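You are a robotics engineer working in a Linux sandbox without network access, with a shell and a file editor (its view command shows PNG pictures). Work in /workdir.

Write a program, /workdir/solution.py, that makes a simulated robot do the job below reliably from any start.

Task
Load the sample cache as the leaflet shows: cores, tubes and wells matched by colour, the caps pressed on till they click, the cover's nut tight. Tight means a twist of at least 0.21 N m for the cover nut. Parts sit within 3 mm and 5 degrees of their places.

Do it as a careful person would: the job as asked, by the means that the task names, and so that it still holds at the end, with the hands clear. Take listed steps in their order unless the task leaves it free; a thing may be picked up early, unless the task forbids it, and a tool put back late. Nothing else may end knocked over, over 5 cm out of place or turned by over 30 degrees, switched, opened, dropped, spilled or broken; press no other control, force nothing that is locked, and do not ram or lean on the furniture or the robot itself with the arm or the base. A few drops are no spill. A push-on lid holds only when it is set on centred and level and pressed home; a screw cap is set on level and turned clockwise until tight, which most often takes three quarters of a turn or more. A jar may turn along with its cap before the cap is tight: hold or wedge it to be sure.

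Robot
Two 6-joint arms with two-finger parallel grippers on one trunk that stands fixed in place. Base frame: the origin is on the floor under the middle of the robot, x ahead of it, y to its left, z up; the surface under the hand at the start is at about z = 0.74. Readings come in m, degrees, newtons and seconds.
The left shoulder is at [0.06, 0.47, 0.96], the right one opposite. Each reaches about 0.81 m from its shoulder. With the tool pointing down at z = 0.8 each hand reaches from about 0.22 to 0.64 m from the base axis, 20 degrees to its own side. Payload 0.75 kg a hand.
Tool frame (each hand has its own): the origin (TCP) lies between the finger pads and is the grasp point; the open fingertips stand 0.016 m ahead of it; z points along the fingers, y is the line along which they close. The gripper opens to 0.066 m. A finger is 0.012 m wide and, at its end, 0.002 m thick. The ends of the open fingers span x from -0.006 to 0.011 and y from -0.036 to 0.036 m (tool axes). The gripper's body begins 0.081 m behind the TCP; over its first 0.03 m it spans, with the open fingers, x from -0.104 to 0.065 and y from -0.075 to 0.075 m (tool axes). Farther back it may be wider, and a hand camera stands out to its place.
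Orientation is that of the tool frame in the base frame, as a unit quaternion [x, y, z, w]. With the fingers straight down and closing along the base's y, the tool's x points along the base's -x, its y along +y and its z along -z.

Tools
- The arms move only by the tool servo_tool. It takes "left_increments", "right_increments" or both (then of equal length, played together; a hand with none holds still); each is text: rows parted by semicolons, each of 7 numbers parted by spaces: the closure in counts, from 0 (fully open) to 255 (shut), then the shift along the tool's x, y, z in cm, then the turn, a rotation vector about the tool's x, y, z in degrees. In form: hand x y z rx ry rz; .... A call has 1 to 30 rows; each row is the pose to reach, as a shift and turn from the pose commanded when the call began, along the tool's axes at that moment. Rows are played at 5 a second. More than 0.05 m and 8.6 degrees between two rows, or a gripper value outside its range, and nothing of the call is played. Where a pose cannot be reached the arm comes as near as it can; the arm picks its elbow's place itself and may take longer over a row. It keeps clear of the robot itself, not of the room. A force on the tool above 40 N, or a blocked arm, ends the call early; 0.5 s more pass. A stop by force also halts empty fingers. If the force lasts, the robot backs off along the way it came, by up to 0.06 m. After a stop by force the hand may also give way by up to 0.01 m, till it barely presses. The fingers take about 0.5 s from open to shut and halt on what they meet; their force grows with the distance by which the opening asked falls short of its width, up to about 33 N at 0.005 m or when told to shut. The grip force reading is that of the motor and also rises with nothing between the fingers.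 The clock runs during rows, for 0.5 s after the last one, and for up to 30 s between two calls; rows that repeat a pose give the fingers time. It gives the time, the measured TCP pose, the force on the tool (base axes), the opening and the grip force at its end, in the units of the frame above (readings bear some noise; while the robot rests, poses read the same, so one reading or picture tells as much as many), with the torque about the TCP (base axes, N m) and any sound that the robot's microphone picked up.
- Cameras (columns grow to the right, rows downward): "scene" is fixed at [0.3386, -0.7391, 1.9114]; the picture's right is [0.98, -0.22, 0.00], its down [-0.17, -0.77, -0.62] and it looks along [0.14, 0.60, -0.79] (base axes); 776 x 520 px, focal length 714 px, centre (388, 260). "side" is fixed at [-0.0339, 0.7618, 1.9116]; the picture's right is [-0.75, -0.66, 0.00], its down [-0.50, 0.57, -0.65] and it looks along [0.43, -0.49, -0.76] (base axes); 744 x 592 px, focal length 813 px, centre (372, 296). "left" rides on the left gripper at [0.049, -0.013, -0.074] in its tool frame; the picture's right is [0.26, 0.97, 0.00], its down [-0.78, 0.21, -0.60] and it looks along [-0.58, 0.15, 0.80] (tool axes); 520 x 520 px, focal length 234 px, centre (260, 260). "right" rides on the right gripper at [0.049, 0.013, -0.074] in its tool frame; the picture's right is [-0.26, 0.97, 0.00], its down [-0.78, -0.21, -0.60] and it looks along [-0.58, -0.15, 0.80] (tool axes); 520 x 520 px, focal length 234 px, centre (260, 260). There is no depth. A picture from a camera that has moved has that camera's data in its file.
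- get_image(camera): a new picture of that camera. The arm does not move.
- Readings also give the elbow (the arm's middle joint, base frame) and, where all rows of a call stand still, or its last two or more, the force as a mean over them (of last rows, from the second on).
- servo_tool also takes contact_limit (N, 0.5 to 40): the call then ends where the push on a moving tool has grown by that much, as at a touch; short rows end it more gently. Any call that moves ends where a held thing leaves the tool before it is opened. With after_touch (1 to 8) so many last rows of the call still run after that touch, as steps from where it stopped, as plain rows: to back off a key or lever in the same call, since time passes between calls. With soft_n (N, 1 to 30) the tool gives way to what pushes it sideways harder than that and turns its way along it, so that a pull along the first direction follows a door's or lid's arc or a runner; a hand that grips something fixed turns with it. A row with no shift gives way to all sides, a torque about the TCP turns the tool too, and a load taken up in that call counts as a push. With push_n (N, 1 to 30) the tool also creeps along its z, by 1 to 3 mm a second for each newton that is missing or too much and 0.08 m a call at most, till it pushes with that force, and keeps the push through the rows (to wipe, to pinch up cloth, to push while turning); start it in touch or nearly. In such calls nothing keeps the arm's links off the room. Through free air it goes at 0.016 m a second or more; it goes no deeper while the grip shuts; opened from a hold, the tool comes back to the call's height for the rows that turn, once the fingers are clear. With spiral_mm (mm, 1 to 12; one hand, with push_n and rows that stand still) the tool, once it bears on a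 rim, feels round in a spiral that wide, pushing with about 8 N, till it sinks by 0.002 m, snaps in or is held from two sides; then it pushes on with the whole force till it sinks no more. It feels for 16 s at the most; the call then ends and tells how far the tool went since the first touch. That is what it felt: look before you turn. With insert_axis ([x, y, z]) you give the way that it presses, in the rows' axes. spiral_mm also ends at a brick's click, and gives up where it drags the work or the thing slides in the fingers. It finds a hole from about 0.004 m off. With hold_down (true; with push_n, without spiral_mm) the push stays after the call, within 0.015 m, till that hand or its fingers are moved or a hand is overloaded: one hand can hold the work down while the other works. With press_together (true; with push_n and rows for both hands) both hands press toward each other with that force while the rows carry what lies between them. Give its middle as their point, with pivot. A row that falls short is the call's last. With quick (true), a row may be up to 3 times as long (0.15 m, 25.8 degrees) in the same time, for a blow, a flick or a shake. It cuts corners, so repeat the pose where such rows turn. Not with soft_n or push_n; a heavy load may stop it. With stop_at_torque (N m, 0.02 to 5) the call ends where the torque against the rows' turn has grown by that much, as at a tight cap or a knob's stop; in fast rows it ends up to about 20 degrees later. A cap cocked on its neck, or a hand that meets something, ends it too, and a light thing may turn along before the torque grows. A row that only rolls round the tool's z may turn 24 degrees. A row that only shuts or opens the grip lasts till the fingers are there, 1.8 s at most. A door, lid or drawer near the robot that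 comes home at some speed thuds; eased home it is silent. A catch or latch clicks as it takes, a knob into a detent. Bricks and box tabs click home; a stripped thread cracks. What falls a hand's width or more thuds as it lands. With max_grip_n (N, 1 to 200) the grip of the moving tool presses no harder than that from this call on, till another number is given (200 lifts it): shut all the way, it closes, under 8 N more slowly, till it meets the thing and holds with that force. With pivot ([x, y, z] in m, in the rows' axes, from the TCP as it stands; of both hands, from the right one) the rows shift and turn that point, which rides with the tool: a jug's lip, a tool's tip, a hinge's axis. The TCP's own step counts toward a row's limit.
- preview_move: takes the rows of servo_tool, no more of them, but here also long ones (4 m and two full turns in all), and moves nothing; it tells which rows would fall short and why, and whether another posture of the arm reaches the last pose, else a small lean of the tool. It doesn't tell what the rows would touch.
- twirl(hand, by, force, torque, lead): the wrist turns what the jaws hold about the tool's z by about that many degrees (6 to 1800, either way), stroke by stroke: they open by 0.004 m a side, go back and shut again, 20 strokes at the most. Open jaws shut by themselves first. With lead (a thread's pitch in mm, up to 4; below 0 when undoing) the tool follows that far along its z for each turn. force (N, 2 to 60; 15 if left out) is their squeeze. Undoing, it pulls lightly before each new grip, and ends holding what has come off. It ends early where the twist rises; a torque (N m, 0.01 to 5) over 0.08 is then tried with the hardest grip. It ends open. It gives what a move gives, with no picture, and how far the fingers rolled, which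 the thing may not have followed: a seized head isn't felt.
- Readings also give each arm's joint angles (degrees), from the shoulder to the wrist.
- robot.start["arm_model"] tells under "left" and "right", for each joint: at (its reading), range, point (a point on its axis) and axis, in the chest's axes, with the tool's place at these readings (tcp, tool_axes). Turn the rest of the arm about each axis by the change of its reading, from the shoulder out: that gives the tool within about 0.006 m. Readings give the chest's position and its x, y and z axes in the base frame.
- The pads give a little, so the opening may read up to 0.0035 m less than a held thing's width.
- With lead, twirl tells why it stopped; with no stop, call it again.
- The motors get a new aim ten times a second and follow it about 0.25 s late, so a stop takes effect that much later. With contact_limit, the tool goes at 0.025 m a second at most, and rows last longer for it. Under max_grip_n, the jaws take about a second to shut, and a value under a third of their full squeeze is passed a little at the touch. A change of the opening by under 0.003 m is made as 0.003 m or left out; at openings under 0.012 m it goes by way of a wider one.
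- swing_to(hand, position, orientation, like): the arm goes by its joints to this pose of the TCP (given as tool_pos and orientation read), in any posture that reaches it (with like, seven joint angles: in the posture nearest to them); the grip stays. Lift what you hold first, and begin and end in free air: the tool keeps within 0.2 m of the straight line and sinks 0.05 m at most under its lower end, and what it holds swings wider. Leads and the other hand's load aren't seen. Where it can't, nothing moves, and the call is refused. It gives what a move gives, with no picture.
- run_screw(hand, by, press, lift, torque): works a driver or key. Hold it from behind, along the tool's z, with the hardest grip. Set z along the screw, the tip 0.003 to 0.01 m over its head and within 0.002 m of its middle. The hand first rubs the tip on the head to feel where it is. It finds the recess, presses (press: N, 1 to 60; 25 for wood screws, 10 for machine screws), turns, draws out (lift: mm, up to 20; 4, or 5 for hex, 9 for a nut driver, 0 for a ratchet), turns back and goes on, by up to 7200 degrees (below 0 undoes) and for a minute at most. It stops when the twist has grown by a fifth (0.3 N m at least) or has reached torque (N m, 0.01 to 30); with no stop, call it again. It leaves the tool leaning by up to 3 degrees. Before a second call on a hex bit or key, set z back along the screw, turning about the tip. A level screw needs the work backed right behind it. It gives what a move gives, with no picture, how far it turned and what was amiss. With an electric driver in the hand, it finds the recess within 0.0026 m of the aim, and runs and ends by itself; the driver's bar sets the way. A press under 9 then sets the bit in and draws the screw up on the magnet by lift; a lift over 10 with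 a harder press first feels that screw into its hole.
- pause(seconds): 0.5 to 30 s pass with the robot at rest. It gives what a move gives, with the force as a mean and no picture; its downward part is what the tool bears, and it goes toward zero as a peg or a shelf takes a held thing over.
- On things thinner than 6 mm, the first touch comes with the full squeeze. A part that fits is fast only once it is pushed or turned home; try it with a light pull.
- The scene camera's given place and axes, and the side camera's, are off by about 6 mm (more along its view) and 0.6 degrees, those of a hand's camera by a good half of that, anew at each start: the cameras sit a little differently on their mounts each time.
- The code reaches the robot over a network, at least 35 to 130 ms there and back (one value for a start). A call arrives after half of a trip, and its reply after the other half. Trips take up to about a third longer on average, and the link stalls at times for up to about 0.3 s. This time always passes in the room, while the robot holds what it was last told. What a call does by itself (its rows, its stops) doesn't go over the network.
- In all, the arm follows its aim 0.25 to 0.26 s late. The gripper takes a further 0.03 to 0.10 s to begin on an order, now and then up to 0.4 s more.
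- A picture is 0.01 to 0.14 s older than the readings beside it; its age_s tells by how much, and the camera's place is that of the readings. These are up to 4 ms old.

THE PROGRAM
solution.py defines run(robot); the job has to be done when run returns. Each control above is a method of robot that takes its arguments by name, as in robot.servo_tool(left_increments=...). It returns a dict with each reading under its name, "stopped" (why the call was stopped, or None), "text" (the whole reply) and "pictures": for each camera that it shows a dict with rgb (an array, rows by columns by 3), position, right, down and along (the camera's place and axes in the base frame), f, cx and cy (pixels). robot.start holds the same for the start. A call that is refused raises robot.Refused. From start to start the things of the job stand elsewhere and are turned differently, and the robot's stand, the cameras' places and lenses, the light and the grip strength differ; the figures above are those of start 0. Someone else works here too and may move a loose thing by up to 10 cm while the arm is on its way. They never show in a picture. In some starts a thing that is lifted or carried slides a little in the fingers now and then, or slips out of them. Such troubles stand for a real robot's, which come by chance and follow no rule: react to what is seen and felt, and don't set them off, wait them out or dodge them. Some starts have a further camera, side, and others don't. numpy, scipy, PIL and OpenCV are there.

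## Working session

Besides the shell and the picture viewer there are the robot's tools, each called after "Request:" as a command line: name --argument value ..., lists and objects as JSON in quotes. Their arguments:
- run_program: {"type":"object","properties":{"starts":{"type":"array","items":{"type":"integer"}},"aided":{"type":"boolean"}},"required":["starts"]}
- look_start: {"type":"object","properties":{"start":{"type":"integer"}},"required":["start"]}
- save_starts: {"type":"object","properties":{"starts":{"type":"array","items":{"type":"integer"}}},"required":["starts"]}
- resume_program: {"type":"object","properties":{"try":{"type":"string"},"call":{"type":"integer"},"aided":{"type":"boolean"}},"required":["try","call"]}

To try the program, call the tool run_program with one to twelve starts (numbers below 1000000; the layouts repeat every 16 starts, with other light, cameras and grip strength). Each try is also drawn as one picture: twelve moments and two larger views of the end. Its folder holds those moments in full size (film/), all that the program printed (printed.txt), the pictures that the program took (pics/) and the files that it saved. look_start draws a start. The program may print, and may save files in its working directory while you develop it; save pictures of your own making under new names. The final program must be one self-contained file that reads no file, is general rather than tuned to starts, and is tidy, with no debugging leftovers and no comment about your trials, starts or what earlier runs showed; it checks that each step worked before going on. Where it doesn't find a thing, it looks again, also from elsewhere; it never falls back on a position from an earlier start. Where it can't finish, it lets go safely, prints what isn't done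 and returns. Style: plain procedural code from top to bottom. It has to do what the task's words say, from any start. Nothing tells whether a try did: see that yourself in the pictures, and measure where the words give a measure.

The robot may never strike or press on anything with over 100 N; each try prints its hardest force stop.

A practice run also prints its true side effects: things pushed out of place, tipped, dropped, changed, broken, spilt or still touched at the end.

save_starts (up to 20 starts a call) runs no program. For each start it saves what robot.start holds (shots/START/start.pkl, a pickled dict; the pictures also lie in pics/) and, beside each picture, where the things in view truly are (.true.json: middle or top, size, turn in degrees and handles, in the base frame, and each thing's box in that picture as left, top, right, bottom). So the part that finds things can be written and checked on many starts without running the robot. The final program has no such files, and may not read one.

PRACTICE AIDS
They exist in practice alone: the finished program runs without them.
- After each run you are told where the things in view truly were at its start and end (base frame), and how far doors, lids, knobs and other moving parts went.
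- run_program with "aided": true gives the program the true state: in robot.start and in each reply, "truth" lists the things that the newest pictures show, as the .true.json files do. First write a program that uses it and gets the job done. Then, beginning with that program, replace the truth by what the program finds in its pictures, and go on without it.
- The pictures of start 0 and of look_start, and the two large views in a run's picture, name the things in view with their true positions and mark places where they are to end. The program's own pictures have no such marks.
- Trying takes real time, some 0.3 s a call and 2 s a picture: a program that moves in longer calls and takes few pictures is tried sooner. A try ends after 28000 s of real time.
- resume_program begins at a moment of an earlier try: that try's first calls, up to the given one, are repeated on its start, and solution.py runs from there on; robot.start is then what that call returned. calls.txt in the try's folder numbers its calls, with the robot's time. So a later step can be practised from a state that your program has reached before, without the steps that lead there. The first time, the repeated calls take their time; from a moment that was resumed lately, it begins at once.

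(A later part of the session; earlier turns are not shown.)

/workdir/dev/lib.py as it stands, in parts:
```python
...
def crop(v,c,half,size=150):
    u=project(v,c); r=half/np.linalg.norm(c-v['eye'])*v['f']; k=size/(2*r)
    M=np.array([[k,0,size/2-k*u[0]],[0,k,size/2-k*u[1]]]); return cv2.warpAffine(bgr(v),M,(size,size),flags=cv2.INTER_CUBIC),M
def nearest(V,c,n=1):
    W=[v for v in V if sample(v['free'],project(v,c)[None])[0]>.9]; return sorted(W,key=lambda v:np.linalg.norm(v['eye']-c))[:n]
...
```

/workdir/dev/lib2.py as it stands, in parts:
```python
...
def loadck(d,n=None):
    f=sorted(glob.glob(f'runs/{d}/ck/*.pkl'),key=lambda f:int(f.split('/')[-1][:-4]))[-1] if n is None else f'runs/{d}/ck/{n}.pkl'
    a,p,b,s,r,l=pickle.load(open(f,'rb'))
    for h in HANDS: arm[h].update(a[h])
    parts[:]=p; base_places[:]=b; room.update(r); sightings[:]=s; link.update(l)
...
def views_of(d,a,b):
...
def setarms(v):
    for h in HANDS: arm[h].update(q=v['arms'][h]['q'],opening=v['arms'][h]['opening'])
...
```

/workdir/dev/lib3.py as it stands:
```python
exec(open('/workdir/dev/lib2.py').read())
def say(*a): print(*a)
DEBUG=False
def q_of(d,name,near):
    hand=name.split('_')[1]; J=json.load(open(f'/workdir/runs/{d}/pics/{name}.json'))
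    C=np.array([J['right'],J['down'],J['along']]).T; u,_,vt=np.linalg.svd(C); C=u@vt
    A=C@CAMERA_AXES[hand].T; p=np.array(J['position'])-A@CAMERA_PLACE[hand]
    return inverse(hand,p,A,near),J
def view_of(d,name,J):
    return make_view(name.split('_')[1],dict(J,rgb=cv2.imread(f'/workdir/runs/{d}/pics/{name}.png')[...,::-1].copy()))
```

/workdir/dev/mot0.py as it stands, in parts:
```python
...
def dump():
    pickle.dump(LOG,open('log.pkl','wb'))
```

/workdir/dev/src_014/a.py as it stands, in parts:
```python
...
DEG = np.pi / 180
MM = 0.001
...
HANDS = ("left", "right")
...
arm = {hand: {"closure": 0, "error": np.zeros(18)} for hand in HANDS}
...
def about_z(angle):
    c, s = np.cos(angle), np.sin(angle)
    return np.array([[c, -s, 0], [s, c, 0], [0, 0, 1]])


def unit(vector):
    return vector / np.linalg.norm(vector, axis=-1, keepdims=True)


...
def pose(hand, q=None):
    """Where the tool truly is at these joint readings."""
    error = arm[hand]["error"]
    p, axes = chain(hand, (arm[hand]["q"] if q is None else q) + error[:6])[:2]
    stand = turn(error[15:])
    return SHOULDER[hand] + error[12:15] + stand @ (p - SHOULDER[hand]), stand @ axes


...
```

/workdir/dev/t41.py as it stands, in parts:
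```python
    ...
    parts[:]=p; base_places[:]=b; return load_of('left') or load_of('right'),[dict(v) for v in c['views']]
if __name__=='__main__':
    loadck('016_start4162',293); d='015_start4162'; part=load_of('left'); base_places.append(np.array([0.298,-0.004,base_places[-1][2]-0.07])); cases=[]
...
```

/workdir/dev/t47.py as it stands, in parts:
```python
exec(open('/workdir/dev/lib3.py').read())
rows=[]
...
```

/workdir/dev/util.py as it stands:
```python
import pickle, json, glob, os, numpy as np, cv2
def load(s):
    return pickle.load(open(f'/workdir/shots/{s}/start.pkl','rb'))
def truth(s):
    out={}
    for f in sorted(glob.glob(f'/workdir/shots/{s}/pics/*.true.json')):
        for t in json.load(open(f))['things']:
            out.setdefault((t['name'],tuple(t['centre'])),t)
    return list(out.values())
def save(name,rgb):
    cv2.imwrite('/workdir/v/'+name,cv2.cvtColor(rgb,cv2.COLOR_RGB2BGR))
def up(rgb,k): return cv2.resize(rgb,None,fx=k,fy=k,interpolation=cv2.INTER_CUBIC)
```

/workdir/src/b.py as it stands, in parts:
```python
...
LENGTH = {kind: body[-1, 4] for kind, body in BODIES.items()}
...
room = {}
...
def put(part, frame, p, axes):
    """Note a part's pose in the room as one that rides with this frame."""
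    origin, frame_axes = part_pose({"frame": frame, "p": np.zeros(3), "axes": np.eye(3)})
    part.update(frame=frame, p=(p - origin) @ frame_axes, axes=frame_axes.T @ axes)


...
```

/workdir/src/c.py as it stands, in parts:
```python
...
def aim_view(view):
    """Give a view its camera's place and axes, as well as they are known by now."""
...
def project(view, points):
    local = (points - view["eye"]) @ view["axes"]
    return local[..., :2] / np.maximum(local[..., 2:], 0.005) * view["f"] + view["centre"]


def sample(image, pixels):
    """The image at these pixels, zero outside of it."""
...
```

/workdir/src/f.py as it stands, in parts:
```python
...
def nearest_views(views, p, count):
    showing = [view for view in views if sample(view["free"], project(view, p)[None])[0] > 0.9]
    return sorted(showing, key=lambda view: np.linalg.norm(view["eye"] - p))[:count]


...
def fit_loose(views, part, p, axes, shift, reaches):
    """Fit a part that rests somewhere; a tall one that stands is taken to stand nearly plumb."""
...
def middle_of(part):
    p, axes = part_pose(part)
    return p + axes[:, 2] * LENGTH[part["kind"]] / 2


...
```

```bash
cd /workdir; cat src/c.py; cat dev/lib2.py dev/t37.py; cat src/a.py | sed -n 1,234p
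```

```text
# ---------------------------------------------------------------- pictures

CAMERA_PLACE = {"left": np.array([0.0485, -0.0129, -0.0737]), "right": np.array([0.0485, 0.0129, -0.0737])}
CAMERA_AXES = {"left": turn(np.array([-31.16, -23.99, 72.43]) * DEG), "right": turn(np.array([-25.65, -33.38, 100.80]) * DEG)}

def aim_view(view):
    """Give a view its camera's place and axes, as well as they are known by now."""
    hand = view["hand"]
    p, axes = pose(hand, view["q"])
    error = arm[hand]["error"]
    view.update(eye=p + axes @ (CAMERA_PLACE[hand] + error[6:9]), axes=axes @ turn(error[9:12]) @ CAMERA_AXES[hand])
    return view


def make_view(hand, picture):
    """A picture with its camera's pose, and with a mask of what neither hand hides."""
    view = aim_view({"hand": hand, "q": arm[hand]["q"], "rgb": picture["rgb"], "f": picture["f"],
                     "centre": np.array([picture["cx"], picture["cy"]]) - 0.5})
    covered = np.zeros(picture["rgb"].shape[:2], np.uint8)
    for owner in HANDS:
        p, axes = pose(owner)
        for piece in hand_pieces(arm[owner]["opening"])[:6 if owner == hand else None]:
            corners = p + piece @ axes.T
            if ((corners - view["eye"]) @ view["axes"][:, 2]).max() > 0.02:
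                cv2.fillConvexPoly(covered, cv2.convexHull(project(view, corners).astype(np.int32)), 1)
    covered[int(0.87 * len(covered)):] = 1
    margin = 5 if sum(s["hand"] == hand for s in sightings) > 5 else 25
    view["free"] = 1 - cv2.dilate(covered, np.ones((margin, margin)))
    return view


def look(hand):
    return make_view(hand, link["robot"].get_image(camera=hand)["pictures"][hand])


def project(view, points):
    local = (points - view["eye"]) @ view["axes"]
    return local[..., :2] / np.maximum(local[..., 2:], 0.005) * view["f"] + view["centre"]


def sample(image, pixels):
    """The image at these pixels, zero outside of it."""
    flat = pixels.reshape(-1, 2).astype(np.float32)
    padded = np.zeros((len(flat) // 1024 + 1, 1024, 2), np.float32)
    padded.reshape(-1, 2)[:len(flat)] = flat
    values = cv2.remap(image, padded, None, cv2.INTER_LINEAR).reshape((-1,) + image.shape[2:])
    return values[:len(flat)].reshape(pixels.shape[:-1] + image.shape[2:]).astype(np.float32)


def hidden(points, eye, shape, grow):
    """Which points the cylinders of a shape hide from the eye; all in the shape's own frame."""
    ray = eye - points
    flat = (ray[:, :2] ** 2).sum(1) + 1e-12
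    rise = np.where(np.abs(ray[:, 2]) < 1e-9, 1e-9, ray[:, 2])
    covered = np.zeros(len(points), bool)
    for x, y, radius, bottom, top in shape:
        offset = points[:, :2] - [x, y]
        middle = -(offset * ray[:, :2]).sum(1) / flat
        square = middle ** 2 - ((offset ** 2).sum(1) - (radius + grow) ** 2) / flat
        half = np.sqrt(np.maximum(square, 0))
        low, high = np.sort([(bottom - grow - points[:, 2]) / rise, (top + grow - points[:, 2]) / rise], 0)
        if top + grow > bottom - grow:
            covered |= np.maximum(np.maximum(middle - half, low), 0) < np.minimum(np.minimum(middle + half, high), 1)
    return covered


def sunk(points, eye):
    """Which points the core holder hides from the eye."""
    share = (HOLDER_Z - 2 * MM - points[..., 2:]) / np.maximum(eye[2] - points[..., 2:], MM)
    return (share[..., 0] > 0) & (floor_at(points + share * (eye - points), "ground") > BOARD_Z)


def outline(shape, eye, spacing):
    """Points and tangents of the rims and flanks that show to the eye, in the shape's own frame."""
    points, tangents = [], []
    for x, y, radius, bottom, top in shape:
        angles = np.linspace(0, 2 * np.pi, int(np.clip(2 * np.pi * radius / spacing, 16, 100)), endpoint=False)
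        out = np.c_[np.cos(angles), np.sin(angles), 0 * angles]
        foot = np.array([x, y, 0])
        facing = out @ (eye - foot) > radius
        rims = [(top, facing | (eye[2] > top)), (bottom, facing | (eye[2] < bottom))]
        for z, shown in rims if top > bottom else [(top, np.ones(len(out), bool))]:
            points.append(foot + radius * out[shown] + z * UP)
            tangents.append(np.cross(UP, out[shown]))
        distance = np.linalg.norm((eye - foot)[:2])
        count = int(min((top - bottom) / spacing, 30))
        if count and distance > radius:
            heights = bottom + (top - bottom) * (np.arange(count) + 0.5) / count
            for side in (-1, 1):
                angle = np.arctan2(eye[1] - y, eye[0] - x) + side * np.arccos(radius / distance)
                points.append(foot + radius * about_z(angle)[:, 0] + heights[:, None] * UP)
                tangents.append(np.tile(UP, (count, 1)))
    points, tangents = np.vstack(points), np.vstack(tangents)
    shown = ~hidden(points, eye, shape, -0.1 * MM)
    return points[shown], tangents[shown]


def match_edges(view, shape, p, axes, reach, blocks):
    """For each outline point: how its pixel moves with the pose, and how far off the nearest strong edge lies."""
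    spacing = 2.5 * np.linalg.norm(view["eye"] - p) / view["f"]
    points, tangents = outline(shape, (view["eye"] - p) @ axes, spacing)
    points, tangents = p + points @ axes.T, tangents @ axes.T
    pixels = project(view, points)
    shown = (sample(view["free"], pixels) > 0.99) & (np.abs(pixels - view["centre"]).max(1) < view["centre"].min() - reach - 3)
    shown &= ~sunk(points, view["eye"])
    for body, place, body_axes in blocks:
        shown &= ~hidden((points - place) @ body_axes, (view["eye"] - place) @ body_axes, body, 1 * MM)
    points, tangents, pixels = points[shown], tangents[shown], pixels[shown]
    normal = unit((project(view, points + 1e-4 * tangents) - pixels)[:, ::-1] * [1, -1] + 1e-12)
    steps = np.arange(-reach - 2, reach + 2.1, 0.25)
    profile = sample(view["rgb"], pixels[:, None] + normal[:, None] * steps[:, None])
    change = np.linalg.norm(profile[:, 6:] - profile[:, :-6], axis=2)
    steps = steps[3:-3]
    best = (np.sqrt(change) * np.exp(-0.5 * (steps / reach) ** 2)).argmax(1)
    near = np.abs(steps - steps[best][:, None]) < 1.3
    peak = (change * near).max(1, initial=0)
    crest = np.maximum(change - 0.7 * peak[:, None], 0) * near
    offset = (crest * steps).sum(1) / (crest.sum(1) + 1e-9)
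    strength = np.clip((peak - 6) / 14, 0, 1)
    local = (points - view["eye"]) @ view["axes"]
    slope = np.c_[normal, -(normal * local[:, :2]).sum(1) / local[:, 2]] * view["f"] / local[:, 2:] @ view["axes"].T
    return np.c_[slope, np.cross(points - p, slope)], offset, strength


def fit_edges(views, shape, p, axes, spread, reaches=(6, 4, 3, 2, 1.5), blocks=()):
    """Move a shape till its outline lies on the edges; `spread` is the doubt about its place and turn."""
    spread = np.diag(spread) if np.ndim(spread) == 1 else spread
    prior = np.linalg.inv(spread @ spread.T)
    moved = np.zeros(6)
    for reach in reaches:
        matches = [match_edges(view, shape, p, axes, reach, blocks) for view in views]
        slope, offset, strength = (np.concatenate(part) for part in zip(*matches))
        step = np.zeros(6)
        for scale in np.array([1, 0.5, 0.25, 0.25]) * reach:
            weight = strength / (1 + ((offset - slope @ step) / scale) ** 2) ** 2 / (0.5 * reach) ** 2
            information = slope.T @ (slope * weight[:, None])
            step = np.linalg.solve(information + prior, slope.T @ (weight * offset) - prior @ moved)
        p, axes, moved = p + step[:3], turn(step[3:]) @ axes, moved + step
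    good = strength * (np.abs(offset - slope @ step) < 0.9)
    last = good[len(good) - len(matches[-1][1]):]
    return {"p": p, "axes": axes, "information": information, "count": len(good), "support": good.sum() / max(len(good), 1),
            "last_support": last.sum() / (len(last) + 10)}


def plan_grid(low, high, cell):
    x, y = (np.arange(a, b, cell) for a, b in zip(low, high))
    return np.stack(np.meshgrid(x, y, indexing="ij"), -1)


def ring_kernel(inner, outer, cell):
    size = int(outer / cell) + 1
    radius = np.hypot(*np.mgrid[-size:size + 1, -size:size + 1]) * cell
    kernel = ((radius >= inner) & (radius <= outer)).astype(np.float32)
    return kernel / kernel.sum()


def spot_base(view):
    """The likeliest rough poses of the base in one view, by its pale top and the colours of its three rings."""
    cell = 2 * MM
    grid = plan_grid((0.2, -0.45), (0.76, 0.45), cell)
    pixels = project(view, np.dstack([grid, np.full(grid.shape[:2], TABLE_Z + BASE_HEIGHT)]))
    free = sample(view["free"], pixels)
    r, g, b = np.moveaxis(np.log(sample(view["rgb"], pixels) + 12), -1, 0)
    light = (r + g + b) / 3
    marks = {"red": (r - np.maximum(g, b) - 0.3) / 0.4, "green": (g - np.maximum(r, b) - 0.25) / 0.25,
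             "black": (np.log(105) - np.maximum(g, r)) / 0.3}
    pale = np.clip((0.3 - np.abs(r - b)) / 0.1, 0, 1) * np.clip((0.19 - np.abs(g - (r + b) / 2)) / 0.08, 0, 1) * (light > np.log(85))

    def mean_over(image, inner, outer):
        kernel = ring_kernel(inner, outer, cell)
        return cv2.filter2D(np.clip(image, 0, 1).astype(np.float32) * free + 0.35 * (1 - free), -1, kernel)

    rings = {colour: mean_over(mark, 11.5 * MM, 15.5 * MM) - 0.5 * mean_over(mark, 18.5 * MM, 22 * MM)
             for colour, mark in marks.items()}
    disc = mean_over(pale, 0, 52 * MM) - mean_over(pale, 58 * MM, 68 * MM)
    yaws = np.arange(0, 360, 5) * DEG
    scores = np.array([2 * disc + sum(np.roll(ring, -np.rint(about_z(yaw) @ WELLS[colour] / cell)[:2].astype(int), (0, 1))
                                      for colour, ring in rings.items()) for yaw in yaws])
    best = scores.max(0) * (free > 0.5)
    peaks = np.argwhere(best == ndimage.maximum_filter(best, 9))
    peaks = sorted(map(tuple, peaks), key=lambda peak: -best[peak])[:3]
    return [(np.r_[grid[peak], TABLE_Z], about_z(yaws[scores[(slice(None), *peak)].argmax()])) for peak in peaks]
exec(open('/workdir/dev/lib.py').read())
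def loadck(d,n=None):
    f=sorted(glob.glob(f'runs/{d}/ck/*.pkl'),key=lambda f:int(f.split('/')[-1][:-4]))[-1] if n is None else f'runs/{d}/ck/{n}.pkl'
    a,p,b,s,r,l=pickle.load(open(f,'rb'))
    for h in HANDS: arm[h].update(a[h])
    parts[:]=p; base_places[:]=b; room.update(r); sightings[:]=s; link.update(l)
def resid(s):
    v=aim_view(s); p,A=v['eye']+v['axes']@s['p'],v['axes']@s['turn']; x,y,yaw=base_places[s['place']]
    return (p-[x,y,TABLE_Z])/MM,turn_vector(A@about_z(-yaw))/DEG,sighting_error(s)[0]
def views_of(d,a,b):
    keep=[dict(arm[h]) for h in HANDS],base_places[:]
    L,err,bp,_=loadlog(d); files={c:sorted(glob.glob(f'/workdir/runs/{d}/pics/*_{c}.png'),key=lambda f:int(f.split('/')[-1].split('_')[0]))[1:] for c in HANDS}; out=[]
    for n,name,kw,r,st in L:
        for c,P in r['pictures'].items():
            if c in HANDS:
                fn=files[c].pop(0)
                if a<=n<=b:
                    for h in HANDS: arm[h].update(q=st[h]['q'],opening=st[h]['opening'])
                    v=make_view(c,dict(P,rgb=cv2.imread(fn)[...,::-1].copy())); v.update(n=n,arms=st,truth=r.get('truth')); out.append(v)
    return out
def setarms(v):
    for h in HANDS: arm[h].update(q=v['arms'][h]['q'],opening=v['arms'][h]['opening'])
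def draw(v,shape,p,A,im=None,col=(0,255,255)):
    im=bgr(v) if im is None else im
    P=p+outline(shape,(v['eye']-p)@A,.003)[0]@A.T
    for u in project(v,P): cv2.circle(im,tuple(np.rint(u).astype(int)),0,col,1)
    return im
exec(open('/workdir/dev/lib2.py').read())
import re
stock_report=lambda:''; say=lambda *a:None
for d in sys.argv[1:]:
    n0=min(int(f.split('/')[-1][:-4]) for f in glob.glob(f'runs/{d}/ck/*.pkl')); loadck(d,n0)
    calls=[int(x) for x in re.findall(r'^stock.*call (\d+)',open(f'runs/{d}/out.txt').read(),re.M)]
    L=loadlog(d)[0]; im=[l[0] for l in L if l[1]=='get_image' and l[0]<=n0]
    V=views_of(d,im[-20] if 'start14' not in d else 170,n0 if 'start14' not in d else 236); old=[(p['kind'],p['colour'],middle_of(p)) for p in parts if p['frame']]
    link['false']=0; take_stock(V)
    print(d,len(V),' '.join('%s%s:%s'%((p['colour'] or '')[:1],p['kind'][:3],p['frame'] and '%.2f%s'%(p['dbg'][3],'' if min([np.linalg.norm(middle_of(p)-c) for k,col,c in old if (k,col)==(p['kind'],p['colour'])]+[1])<.003 else '!')) for p in parts),'false %.2f'%link['false'],flush=True)
import cv2
import numpy as np
from scipy import ndimage
from scipy.spatial import cKDTree
from scipy.spatial.transform import Rotation

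DEG = np.pi / 180
MM = 0.001
UP = np.array([0.0, 0.0, 1.0])
HANDS = ("left", "right")
OTHER = {"left": "right", "right": "left"}

# ---------------------------------------------------------------- the arms

SHOULDER = {"left": np.array([0.06, 0.47, 0.96]), "right": np.array([0.06, -0.47, 0.96])}
JOINT_SIGN = {"left": np.array([-1, 1, 1, -1, 1, -1]), "right": np.ones(6)}
JOINT_LOW = np.array([-170, -95, 22, -165, -100, -165]) * DEG
JOINT_HIGH = np.array([170, 66, 165, 165, 120, 165]) * DEG
STIFFNESS = np.array([80, 260, 280, 170, 170, 170])
FULL_OPENING = 0.066

# An arm's errors: six joint offsets, the shift and turn of its camera, and the shift and turn of its stand.
ERROR_SPREAD = np.r_[np.array([1, 0.4, 0.4, 3, 2, 2.5]) * DEG, [3.5 * MM] * 3, [0.35 * DEG] * 3,
                     np.array([5, 4, 2]) * MM, np.array([0.3, 0.3, 0.01]) * DEG]

arm = {hand: {"closure": 0, "error": np.zeros(18)} for hand in HANDS}
link = {}


def turn(vector):
    return cv2.Rodrigues(np.asarray(vector, float))[0]


def turn_vector(matrix):
    return Rotation.from_matrix(matrix).as_rotvec()


def about_y(angle):
    c, s = np.cos(angle), np.sin(angle)
    return np.array([[c, 0, s], [0, 1, 0], [-s, 0, c]])


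def about_z(angle):
    c, s = np.cos(angle), np.sin(angle)
    return np.array([[c, -s, 0], [s, c, 0], [0, 0, 1]])


def unit(vector):
    return vector / np.linalg.norm(vector, axis=-1, keepdims=True)


def wrap(angle):
    return (angle + np.pi) % (2 * np.pi) - np.pi


def tool_axes(heading, lean):
    """Fingers down, leaning towards the heading; with a positive lean the camera hangs below."""
    return about_z(heading) @ about_y(np.pi - lean)


def heading_to(hand, point):
    return np.arctan2(point[1] - SHOULDER[hand][1], point[0] - SHOULDER[hand][0])


def chain(hand, q):
    """The tool's place and axes, and each joint's axis with a point on it."""
    waist = about_z(q[0])
    upper = waist @ about_y(q[1])
    fore = upper @ about_y(q[2])
    rolled = fore @ about_z(q[3])
    tool = rolled @ about_y(q[4]) @ about_z(q[5])
    shoulder = SHOULDER[hand]
    elbow = shoulder + upper @ [0.06, 0, 0.3]
    wrist = elbow + 0.3 * fore[:, 2]
    axes = np.array([UP, upper[:, 1], fore[:, 1], fore[:, 2], rolled[:, 1], tool[:, 2]])
    return wrist + 0.2 * tool[:, 2], tool, axes, np.array([shoulder, shoulder, elbow, wrist, wrist, wrist])


def inverse(hand, p, axes, near):
    """Joint angles for a tool pose, with the forearm rolled as little from `near` as it can be."""
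    wrist = p - 0.2 * axes[:, 2] - SHOULDER[hand]
    upper, crook = np.hypot(0.06, 0.3), np.arctan2(0.06, 0.3)
    cosine = (wrist @ wrist - upper ** 2 - 0.09) / (0.6 * upper)
    if abs(cosine) > 1:
        return None
    bend = np.arccos(cosine)
    waist = np.arctan2(wrist[1], wrist[0])
    lift = np.arctan2(np.hypot(*wrist[:2]), wrist[2]) - np.arctan2(0.3 * np.sin(bend), upper + 0.3 * np.cos(bend))
    m = (about_z(waist) @ about_y(lift + bend)).T @ axes
    roll, pitch, spin = np.arctan2(m[1, 2], m[0, 2]), np.arccos(np.clip(m[2, 2], -1, 1)), np.arctan2(m[2, 1], -m[2, 0])
    if abs(wrap(roll - near[3])) > np.pi / 2:
        roll, pitch, spin = wrap(roll + np.pi), -pitch, wrap(spin + np.pi)
    return np.array([waist, lift - crook, bend + crook, roll, pitch, spin])


def pose(hand, q=None):
    """Where the tool truly is at these joint readings."""
    error = arm[hand]["error"]
    p, axes = chain(hand, (arm[hand]["q"] if q is None else q) + error[:6])[:2]
    stand = turn(error[15:])
    return SHOULDER[hand] + error[12:15] + stand @ (p - SHOULDER[hand]), stand @ axes


def solve(hand, p, axes, near=np.zeros(6)):
    """The joint readings that truly put the tool at this pose, or None."""
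    error = arm[hand]["error"]
    stand = turn(-error[15:])
    q = inverse(hand, SHOULDER[hand] + stand @ (p - SHOULDER[hand] - error[12:15]), stand @ axes, near)
    if q is None:
        return None
    q = q - error[:6]
    return q if (q > JOINT_LOW).all() and (q < JOINT_HIGH).all() else None


def slack(q):
    """How far each joint sags under the arm's weight, and how far friction holds it back."""
    p, _, axes, points = chain("left", q)
    moment = 0.45 * np.cross(UP, p - points[3])
    elbow = 0.495 * np.sin(q[1] + q[2]) + axes[2] @ moment
    weight = np.array([0, 0.78 * np.sin(q[1] + 0.1974) + elbow, elbow, axes[3] @ moment, axes[4] @ moment, 0])
    sag = weight * [0, 1.17, 0.85, 4, 2, 0]
    friction = np.array([0.13, 0.18, 0.18, 0.17, 0.22, 0.17]) + np.abs(weight) * [0, 0.66, 0.5, 0, 0, 0]
    return sag * DEG, friction * DEG


def note(reply):
    """Take the readings of a reply over."""
    for hand in HANDS:
        angles = np.delete(reply[hand + "_joint angles"], 2) * DEG * JOINT_SIGN[hand]
        axes = Rotation.from_quat(reply[hand + "_orientation"]).as_matrix()
        q = inverse(hand, np.array(reply[hand + "_tool_pos"]), axes, angles)
        exact = q is not None and np.abs(q - angles).max() < 0.5 * DEG
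        arm[hand].update(q=q if exact else angles, opening=reply[hand + "_grip_width"])
        if "aim" not in arm[hand]:
            arm[hand]["aim"] = arm[hand]["q"] - slack(arm[hand]["q"])[0]
    return reply


def play(hand, commands, step=0.03, **options):
    """Send joint commands as tool rows, with rows put in where two lie far apart."""
    state = arm[hand]
    path = [state["aim"]]
    for q in commands:
        start = path[-1]
        (p0, axes0), (p1, axes1) = chain(hand, start)[:2], chain(hand, q)[:2]
        size = max(np.linalg.norm(p1 - p0) / step, np.linalg.norm(turn_vector(axes0.T @ axes1)) / (6 * DEG),
                   np.abs(q - start).max() / (5 * DEG), np.abs(q - start).sum() / (14 * DEG))
        count = int(size) + 1
        path += [start + (q - start) * (i + 1) / count for i in range(count)]
    heard = ""
    for first in range(1, len(path), 30):
        p0, axes0 = chain(hand, state["aim"])[:2]
        rows = []
        for q in path[first:first + 30]:
            p, axes = chain(hand, q)[:2]
            numbers = np.r_[(p - p0) @ axes0 * 100, turn_vector(axes0.T @ axes) / DEG]
            rows.append("%d " % state["closure"] + " ".join("%.4f" % n for n in numbers))
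        reply = note(link["robot"].servo_tool(**{hand + "_increments": ";".join(rows)}, **options))
        heard += reply["text"]
        state["aim"] = q
        if reply["stopped"]:
            state["aim"] = state["q"] - slack(state["q"])[0]
            break
    return dict(reply, text=heard)


def follow(hand, path, **options):
    """Take the joints along a path, leading each by its sag and, while it moves, by its friction."""
    commands, last, way = [], arm[hand]["q"], np.zeros(6)
    for q in path:
        moves = np.abs(q - last) > 0.02 * DEG
        way, last = np.where(moves, np.sign(q - last), way), np.where(moves, q, last)
        sag, friction = slack(q)
        commands.append(q - sag + friction * way)
    return play(hand, commands + [commands[-1], q - sag], **options)


def swing(hand, goal, rest=True):
    """Go to the joint readings `goal`, all joints evenly; this also makes the commanded pose known anew."""
    sag, friction = slack(goal)
    change = goal - arm[hand]["q"]
    q = goal - sag + friction * np.sign(change) * (np.abs(change) > 0.1 * DEG)
    p, axes = chain(hand, q)[:2]
    try:
        reply = note(link["robot"].swing_to(hand=hand, position=p.tolist(), orientation=Rotation.from_matrix(axes).as_quat().tolist(),
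                                            like=np.insert(q * JOINT_SIGN[hand] / DEG, 2, 0).tolist()))
    except link["robot"].Refused:
        return not follow(hand, [goal])["stopped"]
    arm[hand]["aim"] = arm[hand]["q"] - sag if reply["stopped"] else q
    if rest and not reply["stopped"]:
        play(hand, [q, goal - sag])
    return not reply["stopped"]


def line(hand, p, axes, step=0.015, **options):
    """Go straight to a tool pose, as far as the arm reaches."""
    path = [arm[hand]["q"]]
    p0, axes0 = pose(hand)
    spin = turn_vector(axes0.T @ axes)
    count = int(max(np.linalg.norm(p - p0) / step, np.linalg.norm(spin) / (4 * DEG))) + 1
    for share in np.arange(1, count + 1) / count:
        q = solve(hand, p0 + (p - p0) * share, axes0 @ turn(spin * share), path[-1])
        if q is not None and np.abs(q - path[-1]).max() < 45 * DEG:
            path.append(q)
    return follow(hand, path[1:] or path, **options)


def press(hand, q, point, force, way=None):
    """The command that takes the joints to q, the given way, while the hand pushes with this force at this point."""
    _, _, axes, points = chain(hand, q)
    give = np.cross(axes, point - points) @ force / STIFFNESS
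    sag, friction = slack(q)
    return q - sag + give + np.clip(give if way is None else way, -friction, friction)


def relax(hand):
    """Stay where the hand is, without pushing."""
    q = arm[hand]["q"]
    return play(hand, [q - slack(q)[0]] * 2, step=0.008)


def set_fingers(hand, opening, **options):
    arm[hand]["closure"] = int(np.clip(255 * (1 - opening / FULL_OPENING), 0, 255))
    return play(hand, [arm[hand]["aim"]] * 2, **options)


def roll(hand, angle, step, **options):
    """Turn the hand about its own axis, clockwise as seen from the wrist."""
    state = arm[hand]
    angles = np.linspace(0, angle / DEG, int(abs(angle) / step) + 2)[1:]
    rows = ";".join("%d 0 0 0 0 0 %.2f" % (state["closure"], a) for a in angles)
    reply = note(link["robot"].servo_tool(**{hand + "_increments": rows}, **options))
    state["aim"] = state["q"] - slack(state["q"])[0] if reply["stopped"] else state["aim"] + [0, 0, 0, 0, 0, angle]
    return reply
```

```bash
cd /workdir; cat dev/lib.py; grep -n "== cap" runs/017_start819/out.txt | head -60; sed -n '/== cap/,$p' runs/017_start819/out.txt | cut -c1-220 | head -120
```

```text
import pickle,sys,time,glob,json
for _n in sorted(glob.glob('/workdir/src/[a-y].py')): exec(compile(open(_n).read(),_n,'exec'))
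sys.path.insert(0,'/workdir/dev'); from plot import grid as gridim, plot
np.set_printoptions(precision=2,suppress=True,linewidth=200)
def loadlog(d): return pickle.load(open(f'/workdir/runs/{d}/log.pkl','rb'))
def logviews(d,hand=None):
    L,err,bp,keep=loadlog(d)
    if len(err['left'])==12:
        C=pickle.load(open('/workdir/dev/cal18.pkl','rb'))[d]; err,bp=C['err'],C['bp']
    for h in HANDS: arm[h]['error']=err[h]
    base_places[:]=bp; out=[]; files={c:sorted(glob.glob(f'/workdir/runs/{d}/pics/*_{c}.png'),key=lambda f:int(f.split('/')[-1].split('_')[0]))[1:] for c in HANDS}
    for n,name,kw,r,a in L:
        for c,P in r['pictures'].items():
            if c in HANDS and (hand is None or c==hand):
                fn=[files[c].pop(0)]
                if not fn: continue
                P=dict(P,rgb=cv2.imread(fn[0])[...,::-1].copy())
                for h in HANDS: arm[h].update(q=a[h]['q'],opening=a[h]['opening'])
                v=make_view(c,P); v.update(n=n,arms=a,truth=r.get('truth')); out.append(v)
    return out
def bgr(v): return np.clip(v['rgb'],0,255).astype(np.uint8)[...,::-1].copy()
from util import truth
RUNS=['008_start0','009_start17','008_start2','009_start19','008_start5','009_start22','009_start23','008_start8','009_start25','009_start26','009_start27','009_start28','009_start29','009_start31']
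NAMES={'red tube':'red tube','green tube':'green tube','black tube':'black tube','red sandstone core':'red core','green olivine core':'green core','black basalt core':'black core','seal cap':'cap','brass spacer':'spacer','cache cover':'cover','cover nut':'nut'}
def parts_true(d):
    s=int(d.split('start')[1])%16
    b=[t for t in truth(s) if t['name']=='cache base'][0]; off=np.r_[base_places[0][:2]-b['centre'][:2],0]
    return [dict(t,kind=NAMES[t['name']],c=np.array(t['centre'])+off) for t in truth(s) if t['name'] in NAMES]
def dataset(d):
    sightings[:]=[{'hand':h} for h in HANDS]*9
    return logviews(d)
def crop(v,c,half,size=150):
    u=project(v,c); r=half/np.linalg.norm(c-v['eye'])*v['f']; k=size/(2*r)
    M=np.array([[k,0,size/2-k*u[0]],[0,k,size/2-k*u[1]]]); return cv2.warpAffine(bgr(v),M,(size,size),flags=cv2.INTER_CUBIC),M
def nearest(V,c,n=1):
    W=[v for v in V if sample(v['free'],project(v,c)[None])[0]>.9]; return sorted(W,key=lambda v:np.linalg.norm(v['eye']-c))[:n]
ALL=RUNS+['010_start4']
def true_parts(d):
    out=[]
    for t in parts_true(d):
        k=t['kind'].split()[-1]; col=t['kind'].split()[0] if ' ' in t['kind'] else None
        out.append(dict(kind=k,colour=col,c=t['c'],tilt=t['tilt'],yaw=t['yaw'],ftz=t['foot_top_z']))
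    return out
DEBUG=False; say=print
def recal(V):
    sightings[:]=[]; base_places[:]=[]
    for h in HANDS: arm[h]['error']=np.zeros(18)
    for v in V: see_base(aim_view(v))
    for v in V: aim_view(v)
160:== cap None room call 654
168:== cap None right call 672
170:== cap None None call 675
172:== cap None room call 736
179:== cap None left call 751
182:== cap None room call 760
185:== cap None room call 769
190:== cap None left call 783
193:== cap None room call 792
199:== cap None left call 807
214:== cap None base call 827
215:== cap None room call 827
221:== cap None right call 843
223:== cap None None call 846
225:== cap None room call 907
231:== cap None right call 922
245:== cap None base call 941
246:== cap None room call 941
251:== cap None right call 956
254:== cap None room call 966
259:== cap None right call 980
270:== cap None right call 994
281:== cap None right call 1004
292:== cap None right call 1014
303:== cap None right call 1024
314:== cap None right call 1034
325:== cap None right call 1044
336:== cap None right call 1054
338:== cap None None call 1061
340:== cap None room call 1123
345:== cap None right call 1137
356:== cap None right call 1151
367:== cap None right call 1161
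378:== cap None right call 1171
384:== cap None right call 1176
390:== cap None right call 1187
401:== cap None right call 1202
412:== cap None right call 1212
414:== cap None None call 1219
416:== cap None room call 1281
423:== cap None right call 1297
434:== cap None right call 1311
445:== cap None right call 1321
456:== cap None right call 1331
467:== cap None right call 1341
478:== cap None right call 1351
484:== cap None right call 1362
495:== cap None right call 1377
497:== cap None None call 1384
499:== cap None room call 1446
505:== cap None right call 1461
516:== cap None right call 1475
522:== cap None right call 1480
528:== cap None right call 1491
539:== cap None right call 1506
550:== cap None right call 1516
556:== cap None right call 1521
== cap None room call 654
  plan right [43.89 45.17 77.72 -0.94 42.91  2.38] lean 10 score 5.8
  refit 0.68 [(0.83, 0.91, array([ 0.98, -0.23, -1.57]), array([-0.,  0.,  1.])), (0.83, 0.91, array([ 0.99, -0.23, -1.58]), array([-0.,  0.,  1.]))]
    off [-1.1  -0.71  0.02]
    off [-0.15 -0.89  0.76]
    off [ 0.25 -0.37  0.93]
  shut 0.022
  NOTE test release cap None 0.003 670
== cap None right call 672
  LOST 0.0
== cap None None call 675
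stock rtube:base gtube:base btube:base rcore:base gcore:base bcore:base cap:1.62/2.1 cap:1.59/2.3 cap:1.56/1.0 spacer:1.67/3.3 cover:1.64/3.3 nut:1.62/2.1 call 736
== cap None room call 736
  plan left [-48.8   58.02  53.45  -5.08  60.51 137.47] lean 90 score 3.4
  refit 0.7 [(0.96, 0.93, array([-0.25,  0.27,  0.24]), array([-0.99,  0.1 ,  0.05])), (0.96, 0.93, array([-0.25,  0.24,  0.24]), array([-0.99,  0.1 ,  0.05]))]
    off [-0.88 -0.02  1.65]
    off [ 0.82 -1.61  3.84]
    off [-0.87 -0.44  0.17]
  shut 0.0225
== cap None left call 751
  put down [368.7  181.88 752.  ] [-0.73  0.68 -0.  ] [-48.27  32.77 104.59  16.63  44.07 162.81]
  held 0 0.89 89 1.18 1.18 [-0.11  0.19  1.75] [ 0.   -0.33  0.46]
== cap None room call 760
  plan left [-43.07  34.94 141.09   1.81 -51.39  -1.12] lean 35 score 4.8
  refit 0.61 [(0.74, 0.78, array([-0.83, -3.67,  0.39]), array([-0.72,  0.69, -0.03])), (0.74, 0.78, array([-0.83, -3.65,  0.36]), array([-0.72,  0.69, -0.03]))]
== cap None room call 769
  plan left [-43.33  32.99 139.99   2.26 -45.35  -1.16] lean 40 score 4.7
  refit 0.65 [(0.72, 0.81, array([ 0.03, -0.04, -0.03]), array([-0.71,  0.71, -0.03])), (0.74, 0.82, array([ 0.01,  0.03, -0.04]), array([-0.71,  0.7 , -0.03]))]
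    off [-0.24  0.4  -0.56]
  shut 0.0228
== cap None left call 783
  put down [360. 190. 740.] [ 0. -0.  1.] [-42.39  59.46  60.69   0.74  99.49  -3.6 ]
  held 0 0.89 72 1.18 1.18 [-2.38  0.19  3.15] [0.33 0.89 0.27]
== cap None room call 792
  plan left [-38.08  32.14 106.69 -12.79  40.73  95.33] lean 10 score 5.6
  refit 0.77 [(0.95, 1.03, array([-1.02,  1.73,  0.48]), array([-0.,  0.,  1.])), (0.95, 1.03, array([-1.03,  1.76,  0.49]), array([-0.,  0.,  1.]))]
    off [-0.68  0.65  0.02]
    off [-0.19  0.24 -0.08]
  shut 0.0223
== cap None left call 807
  base left 2 [ 0.03 -0.21  0.12]
    line up left [0.02 0.02 0.72]
    line up right [-0.46 -0.42  0.06]
  held 0 0.93 72 1.13 1.13 [-1.13  0.09 -0.88] [-0.28 -0.52  0.05]
   truth [-0.2 -0.2 -0.1] tilt 0 z [0.831, 0.855] base [0.31, 0.004] -111.0
    off [-0.44  0.88 -0.89]
    off [-0.04  0.71 -0.32]
   in [-0.41  0.89 -1.  ] [-0.7, 2.3, -1.1]
   press 8 [-0.66  1.15  1.8 ] [0.1, -0.2, 11.5]
   press 15 [-0.48  1.1   1.52] [-0.6, 0.8, 19.6]
  > 822 servo_tool ['heard: snap']
   press 20 [-0.05  1.74  0.  ] [1.0, -0.9, 21.5]
  seated? 0.98 47 [-0.05  0.31  1.  ] [0.9, 0.9, 0.26, 0.14, 0.3, 0.03]
   truth [-0.  -0.6  0.8] tilt 0 z [0.808, 0.832] base [0.31, 0.004] -111.0
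== cap None base call 827
== cap None room call 827
  plan right [41.95 54.03 59.76  0.42 51.99 -5.76] lean 10 score 5.9
  refit 0.79 [(0.79, 0.87, array([-0.09, -0.03, -0.15]), array([-0., -0.,  1.])), (0.78, 0.87, array([-0.11, -0.03, -0.18]), array([ 0., -0.,  1.]))]
    off [ 0.14 -0.73 -0.16]
  shut 0.0228
  NOTE test release cap None 0.004 841
== cap None right call 843
  LOST 0.0
== cap None None call 846
stock rtube:base gtube:base btube:base rcore:base gcore:base bcore:base cap:1.67/1.8 cap:1.65/2.1 cap:base spacer:1.66/3.3 cover:1.66/3.5 nut:1.63/2.0 call 907
== cap None room call 907
  plan right [42.31 54.01 59.85 -1.35 52.05  3.7 ] lean 10 score 5.9
  refit 0.8 [(0.84, 0.92, array([ 0.22,  0.02, -0.5 ]), array([-0., -0.,  1.])), (0.84, 0.92, array([ 0.27,  0.05, -0.56]), array([-0., -0.,  1.]))]
    off [ 0.06 -1.67 -0.38]
    off [ 0.6  -0.47 -0.06]
  shut 0.0227
== cap None right call 922
  base right 2 [-0.4  -0.16  0.14]
    line up right [-0.08 -0.06  0.3 ]
    line up left [-0.55  0.29  0.58]
  held 0 0.87 76 1.1 1.1 [ 0.25 -0.47 -1.67] [ 0.11 -0.31 -0.01]
   truth [-0.2 -0.9  0.7] tilt 0 z [0.834, 0.858] base [0.31, 0.004] -111.0
    off [-0.35 -0.18  1.02]
   in [-0.05 -1.57 -1.34] [-1.5, -2.9, -1.4]
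   press 8 [-0.56 -0.25  1.02] [1.2, 3.4, 10.8]
   press 15 [-0.51 -0.11  0.62] [0.4, 0.5, 19.5]
  > 936 servo_tool ['heard: snap']
   press 20 [-0.44 -0.46 -0.77] [0.3, 2.0, 23.2]
  seated? 0.98 41 [-0.06 -0.26  0.29] [0.88, 0.87, 0.35, 0.24, 0.39, 0.21]
   truth [-0.5 -0.4  0.8] tilt 0 z [0.808, 0.832] base [0.31, 0.004] -111.0
== cap None base call 941
== cap None room call 941
  plan right [ 55.67  44.99  99.17  81.82 -41.17 -45.78] lean 40 score 3.9
  refit 0.61 [(0.64, 0.64, array([-0.22, -1.62, -1.16]), array([-0.99, -0.11, -0.02])), (0.64, 0.64, array([-0.21, -1.59, -1.16]), array([-0.99, -0.11, -0.02]))]
    off [-0.41  0.35  0.25]
  shut 0.0228
== cap None right call 956
  put down [ 350. -190.  740.] [0. 0. 1.] [43.8  58.   63.22  1.53 94.71  3.2 ]
  held 1 0.96 70 1.28 1.26 [-0.7  -0.25 -1.36] [-0.12  1.14 -0.13]
== cap None room call 966
  plan right [  39.8    31.79  106.41   13.65   39.98 -108.82] lean 10 score 5.5
  refit 0.56 [(0.65, 0.67, array([ 0.89, -1.6 ,  0.28]), array([-0.01,  0.01,  1.  ])), (0.61, 0.63, array([ 0.99, -1.68, -0.28]), array([-0.01,  0.  ,  1.  ]))]
    off [-0.14 -0.64 -0.71]
  shut 0.0224
== cap None right call 980
  base right 2 [-0.19 -0.54  0.07]
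    line up right [ 0.09 -0.15  0.4 ]
    line up left [-0.1   0.57  0.05]
  held 1 0.89 65 0.75 0.73 [-1.13 -0.7   1.1 ] [ 0.01 -0.58  0.01]
   truth [-0.3 -0.3 -0. ] tilt 179 z [0.83, 0.854] base [0.31, 0.004] -111.0
    off [1.6  1.43 6.35]
    off [1.06 1.36 6.5 ]
    off [1.18 1.25 6.49]
   in [ 2.57  5.26 16.02] [-3.7, -6.2, 10.9]
   BLOCKED
== cap None right call 994
  base right 2 [-0.05  0.15  0.01]
    line up right [ 0.08 -0.12  0.29]
    line up left [ 0.2   0.63 -0.15]
  held 0 0.88 68 0.8 0.8 [ 0.04 -0.12 -0.49] [-0.43  1.79  0.08]
   truth [-0.2 -0.5 -0.1] tilt 177 z [0.831, 0.856] base [0.31, 0.004] -111.0
    off [1.48 1.85 6.74]
    off [0.87 2.06 6.44]
    off [0.46 1.36 6.47]
   in [ 1.83  4.84 15.88] [-3.0, -4.4, 10.5]
```

```bash
cd /workdir; export OMP_NUM_THREADS=1 OPENBLAS_NUM_THREADS=1; cat > dev/t50.py <<'E'
exec(open('/workdir/dev/lib3.py').read())
d='017_start819'; ims=[]
for n,a,b in ((941,846,956),(966,966,980),(1123,1061,1137)):
    loadck(d,n); part=[p for p in parts if p['kind']=='cap' and p['frame']=='room'][0]; c=middle_of(part); print(c,part['axes'][:,2])
    V=views_of(d,a,b); loadck(d,n)
    for v in V: aim_view(v)
    W=nearest(V,c,6); row=[cv2.putText(crop(v,c,.025,200)[0],'%d %d'%(v['n'],np.linalg.norm(v['eye']-c)*1000),(2,14),0,.5,(0,255,255)) for v in W]
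    row+= [np.zeros((200,200,3),np.uint8)]*(6-len(row)); ims.append(np.hstack(row))
cv2.imwrite('v/a.png',np.vstack(ims))
E
python3 dev/t50.py
```

```text
[ 0.47 -0.1   0.76] [-0.99 -0.11 -0.06]
[ 0.35 -0.19  0.75] [-0. -0.  1.]
[ 0.35 -0.19  0.75] [-0.    0.01  1.  ]
```

View /workdir/v/a.png

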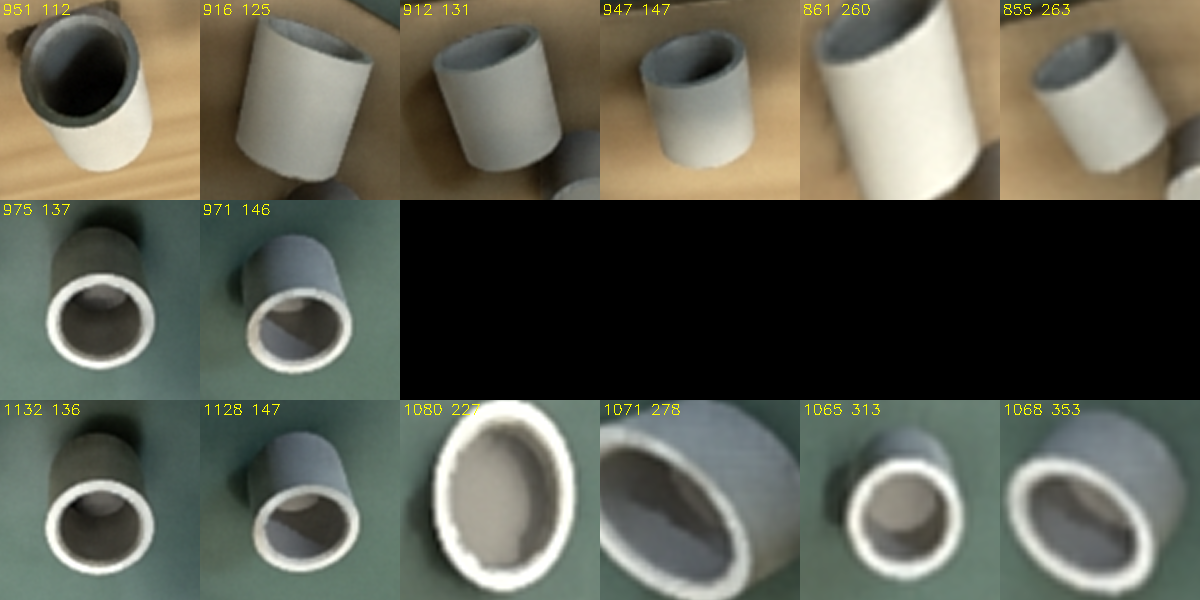

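```bash
cd /workdir; export OMP_NUM_THREADS=1 OPENBLAS_NUM_THREADS=1; cat > dev/t51.py <<'E'
exec(open('/workdir/dev/lib3.py').read())
import re,os
say=lambda *a:None
out=[]
for d in sorted(os.listdir('runs')):
    if d[:3] not in ('013','014','016','017') or not os.path.exists(f'runs/{d}/ck'): continue
    T=open(f'runs/{d}/out.txt').read()
    cks=sorted(int(f[:-4]) for f in os.listdir(f'runs/{d}/ck'))
    loadck(d,cks[0]); V=views_of(d,0,10**6)
    stocks=[int(x) for x in re.findall(r'^stock.*call (\d+)',T,re.M)]
    picks=[int(x) for x in re.findall(r'^== cap None room call (\d+)',T,re.M)]
    seen=[]
    def keep(W,part,what,n):
        c=middle_of(part); ws=[]
        for v in W:
            u=np.rint(project(v,c)).astype(int); x0,y0=max(u[0]-60,0),max(u[1]-60,0)
            ws.append(dict(hand=v['hand'],eye=v['eye'],axes=v['axes'],f=v['f'],centre=v['centre']-[x0,y0],rgb=v['rgb'][y0:y0+120,x0:x0+120].copy(),free=v['free'][y0:y0+120,x0:x0+120].copy(),n=v['n']))
        tt=[t for v in W for t in (v['truth'] or []) if t['name']=='seal cap' and np.linalg.norm(t['centre']-c)<.015]
        out.append(dict(d=d,n=n,what=what,p=part['p'],axes=part['axes'],views=ws,gain={h:arm[h]['gain'] for h in HANDS},tilt=tt[0]['tilt'] if tt else None,yaw=tt[0]['yaw'] if tt else None,ground=room['ground']))
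    for n in cks:
        if n in stocks:
            loadck(d,n); W=[aim_view(v) for v in V if v['n']<=n][-20:]
            for part in parts:
                if part['kind']=='cap' and part['frame']=='room':
                    if any(np.linalg.norm(middle_of(part)-s)<.004 for s in seen): continue
                    seen.append(middle_of(part)); keep(nearest_views(W,middle_of(part),4),part,'survey',n)
        if n in picks:
            loadck(d,n); W=[aim_view(v) for v in V if v['n']>n][:2]
            if len(W)<2: continue
            setarms(W[1]); tip=pose(W[1]['hand'])[0]
            caps=[p for p in parts if p['kind']=='cap' and p['frame']=='room']
            part=min(caps,key=lambda p:np.linalg.norm(middle_of(p)-tip))
            if np.linalg.norm(middle_of(part)-tip)>.09: continue
            f=fit_loose(W,part,part['p'],part['axes'],4*MM,(9,6,4,2.5,1.5,1.5))
            if f['support']<.5: continue
            put(part,'room',f['p'],f['axes']); keep(W,part,'close',n)
    print(d,len(out),flush=True)
G={}
for o in out: o['ground']=G.setdefault(o['d'],o['ground'])
pickle.dump(out,open('dev/caps.pkl','wb'))
E
time python3 dev/t51.py
```

```text
013_start0 6
013_start1 13
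013_start2 20
013_start4 26
014_start10 33
014_start11 39
014_start12 45
014_start13 51
014_start14 57
014_start15 64
014_start3 72
014_start5 78
014_start6 86
014_start7 92
014_start8 99
014_start9 105
016_start4162 115
016_start4168 122
016_start4170 129
017_start812 137
017_start813 143
017_start814 149
017_start815 152
017_start816 155
017_start817 158
017_start818 167
017_start819 186
real	1m16.026s
user	1m8.363s
sys	0m4.100s
```

```bash
cd /workdir; export OMP_NUM_THREADS=1 OPENBLAS_NUM_THREADS=1; cat > dev/t52.py <<'E'
exec(open('/workdir/dev/lib3.py').read())
D=pickle.load(open('dev/caps.pkl','rb'))
def ends_of(D):
    E=[]
    for i,o in enumerate(D):
        for v in o['views']:
            s=unit(v['eye']-o['p'])@o['axes'][:,2]
            if abs(s)>.3:
                c=o['p']+o['axes'][:,2]*(LENGTH['cap'] if s>0 else 0)
                mouth=s<0
                if o['d']=='017_start819' and (o['n']>=941 or (abs(o['axes'][2,2])<.5 and o['p'][1]<-.05)): mouth=not mouth
                E.append(dict(i=i,o=o,v=v,c=c,s=abs(s),mouth=mouth,dist=np.linalg.norm(v['eye']-c)))
    return E
E=ends_of(D)
DISC=np.array([r*about_z(a*DEG)[:,0] for r in (3,6,8.5,10.3) for a in range(0,360,20)])*MM
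def rough(e):
    v,o=e['v'],e['o']; px=project(v,e['c']+DISC@o['axes'].T)
    sh=np.array([(x,y) for x in np.arange(-2,2.1,.5) for y in np.arange(-2,2.1,.5)])
    L=np.log(sample(v['rgb'],px+sh[:,None]).mean(-1)+8)
    dev=np.abs(L-np.median(L,1,keepdims=True)).mean(1)
    return dev.min(),sample(v['free'],px).min()
if __name__=='__main__':
    for e in E: e['r'],e['free']=rough(e)
    E=[e for e in E if e['free']>.9]
    for near in (1,0):
        for m in (0,1):
            r=np.array([e['r'] for e in E if e['mouth']==m and (e['dist']<.19)==near]); print(near,m,len(r),np.percentile(r,[0,2,10,50,90,98,100]).round(3)*100)
    A=sorted([e for e in E if not e['mouth']],key=lambda e:-e['r'])[:24]; B=sorted([e for e in E if e['mouth']],key=lambda e:e['r'])[:24]
    ims=[cv2.putText(cv2.putText(crop(e['v'],e['c'],.02,130)[0],'%d %.3f'%(e['i'],e['r']),(2,12),0,.4,(0,255,255)),'%d %.2f'%(e['dist']*1000,e['s']),(2,126),0,.4,(0,255,255)) for e in A+B]
    cv2.imwrite('v/a.png',np.vstack([np.hstack(ims[i:i+8]) for i in range(0,48,8)]))
E
python3 dev/t52.py
```

```text
1 0 175 [ 0.1  1.3  3.   8.1 15.4 17.2 19.3]
1 1 12 [17.1 18.4 23.  38.5 40.8 66.1 73.2]
0 0 274 [ 0.1  0.2  0.3  1.   3.2  4.7 15.8]
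0 1 16 [ 7.6  8.2 11.8 22.5 29.4 30.1 30.2]
```

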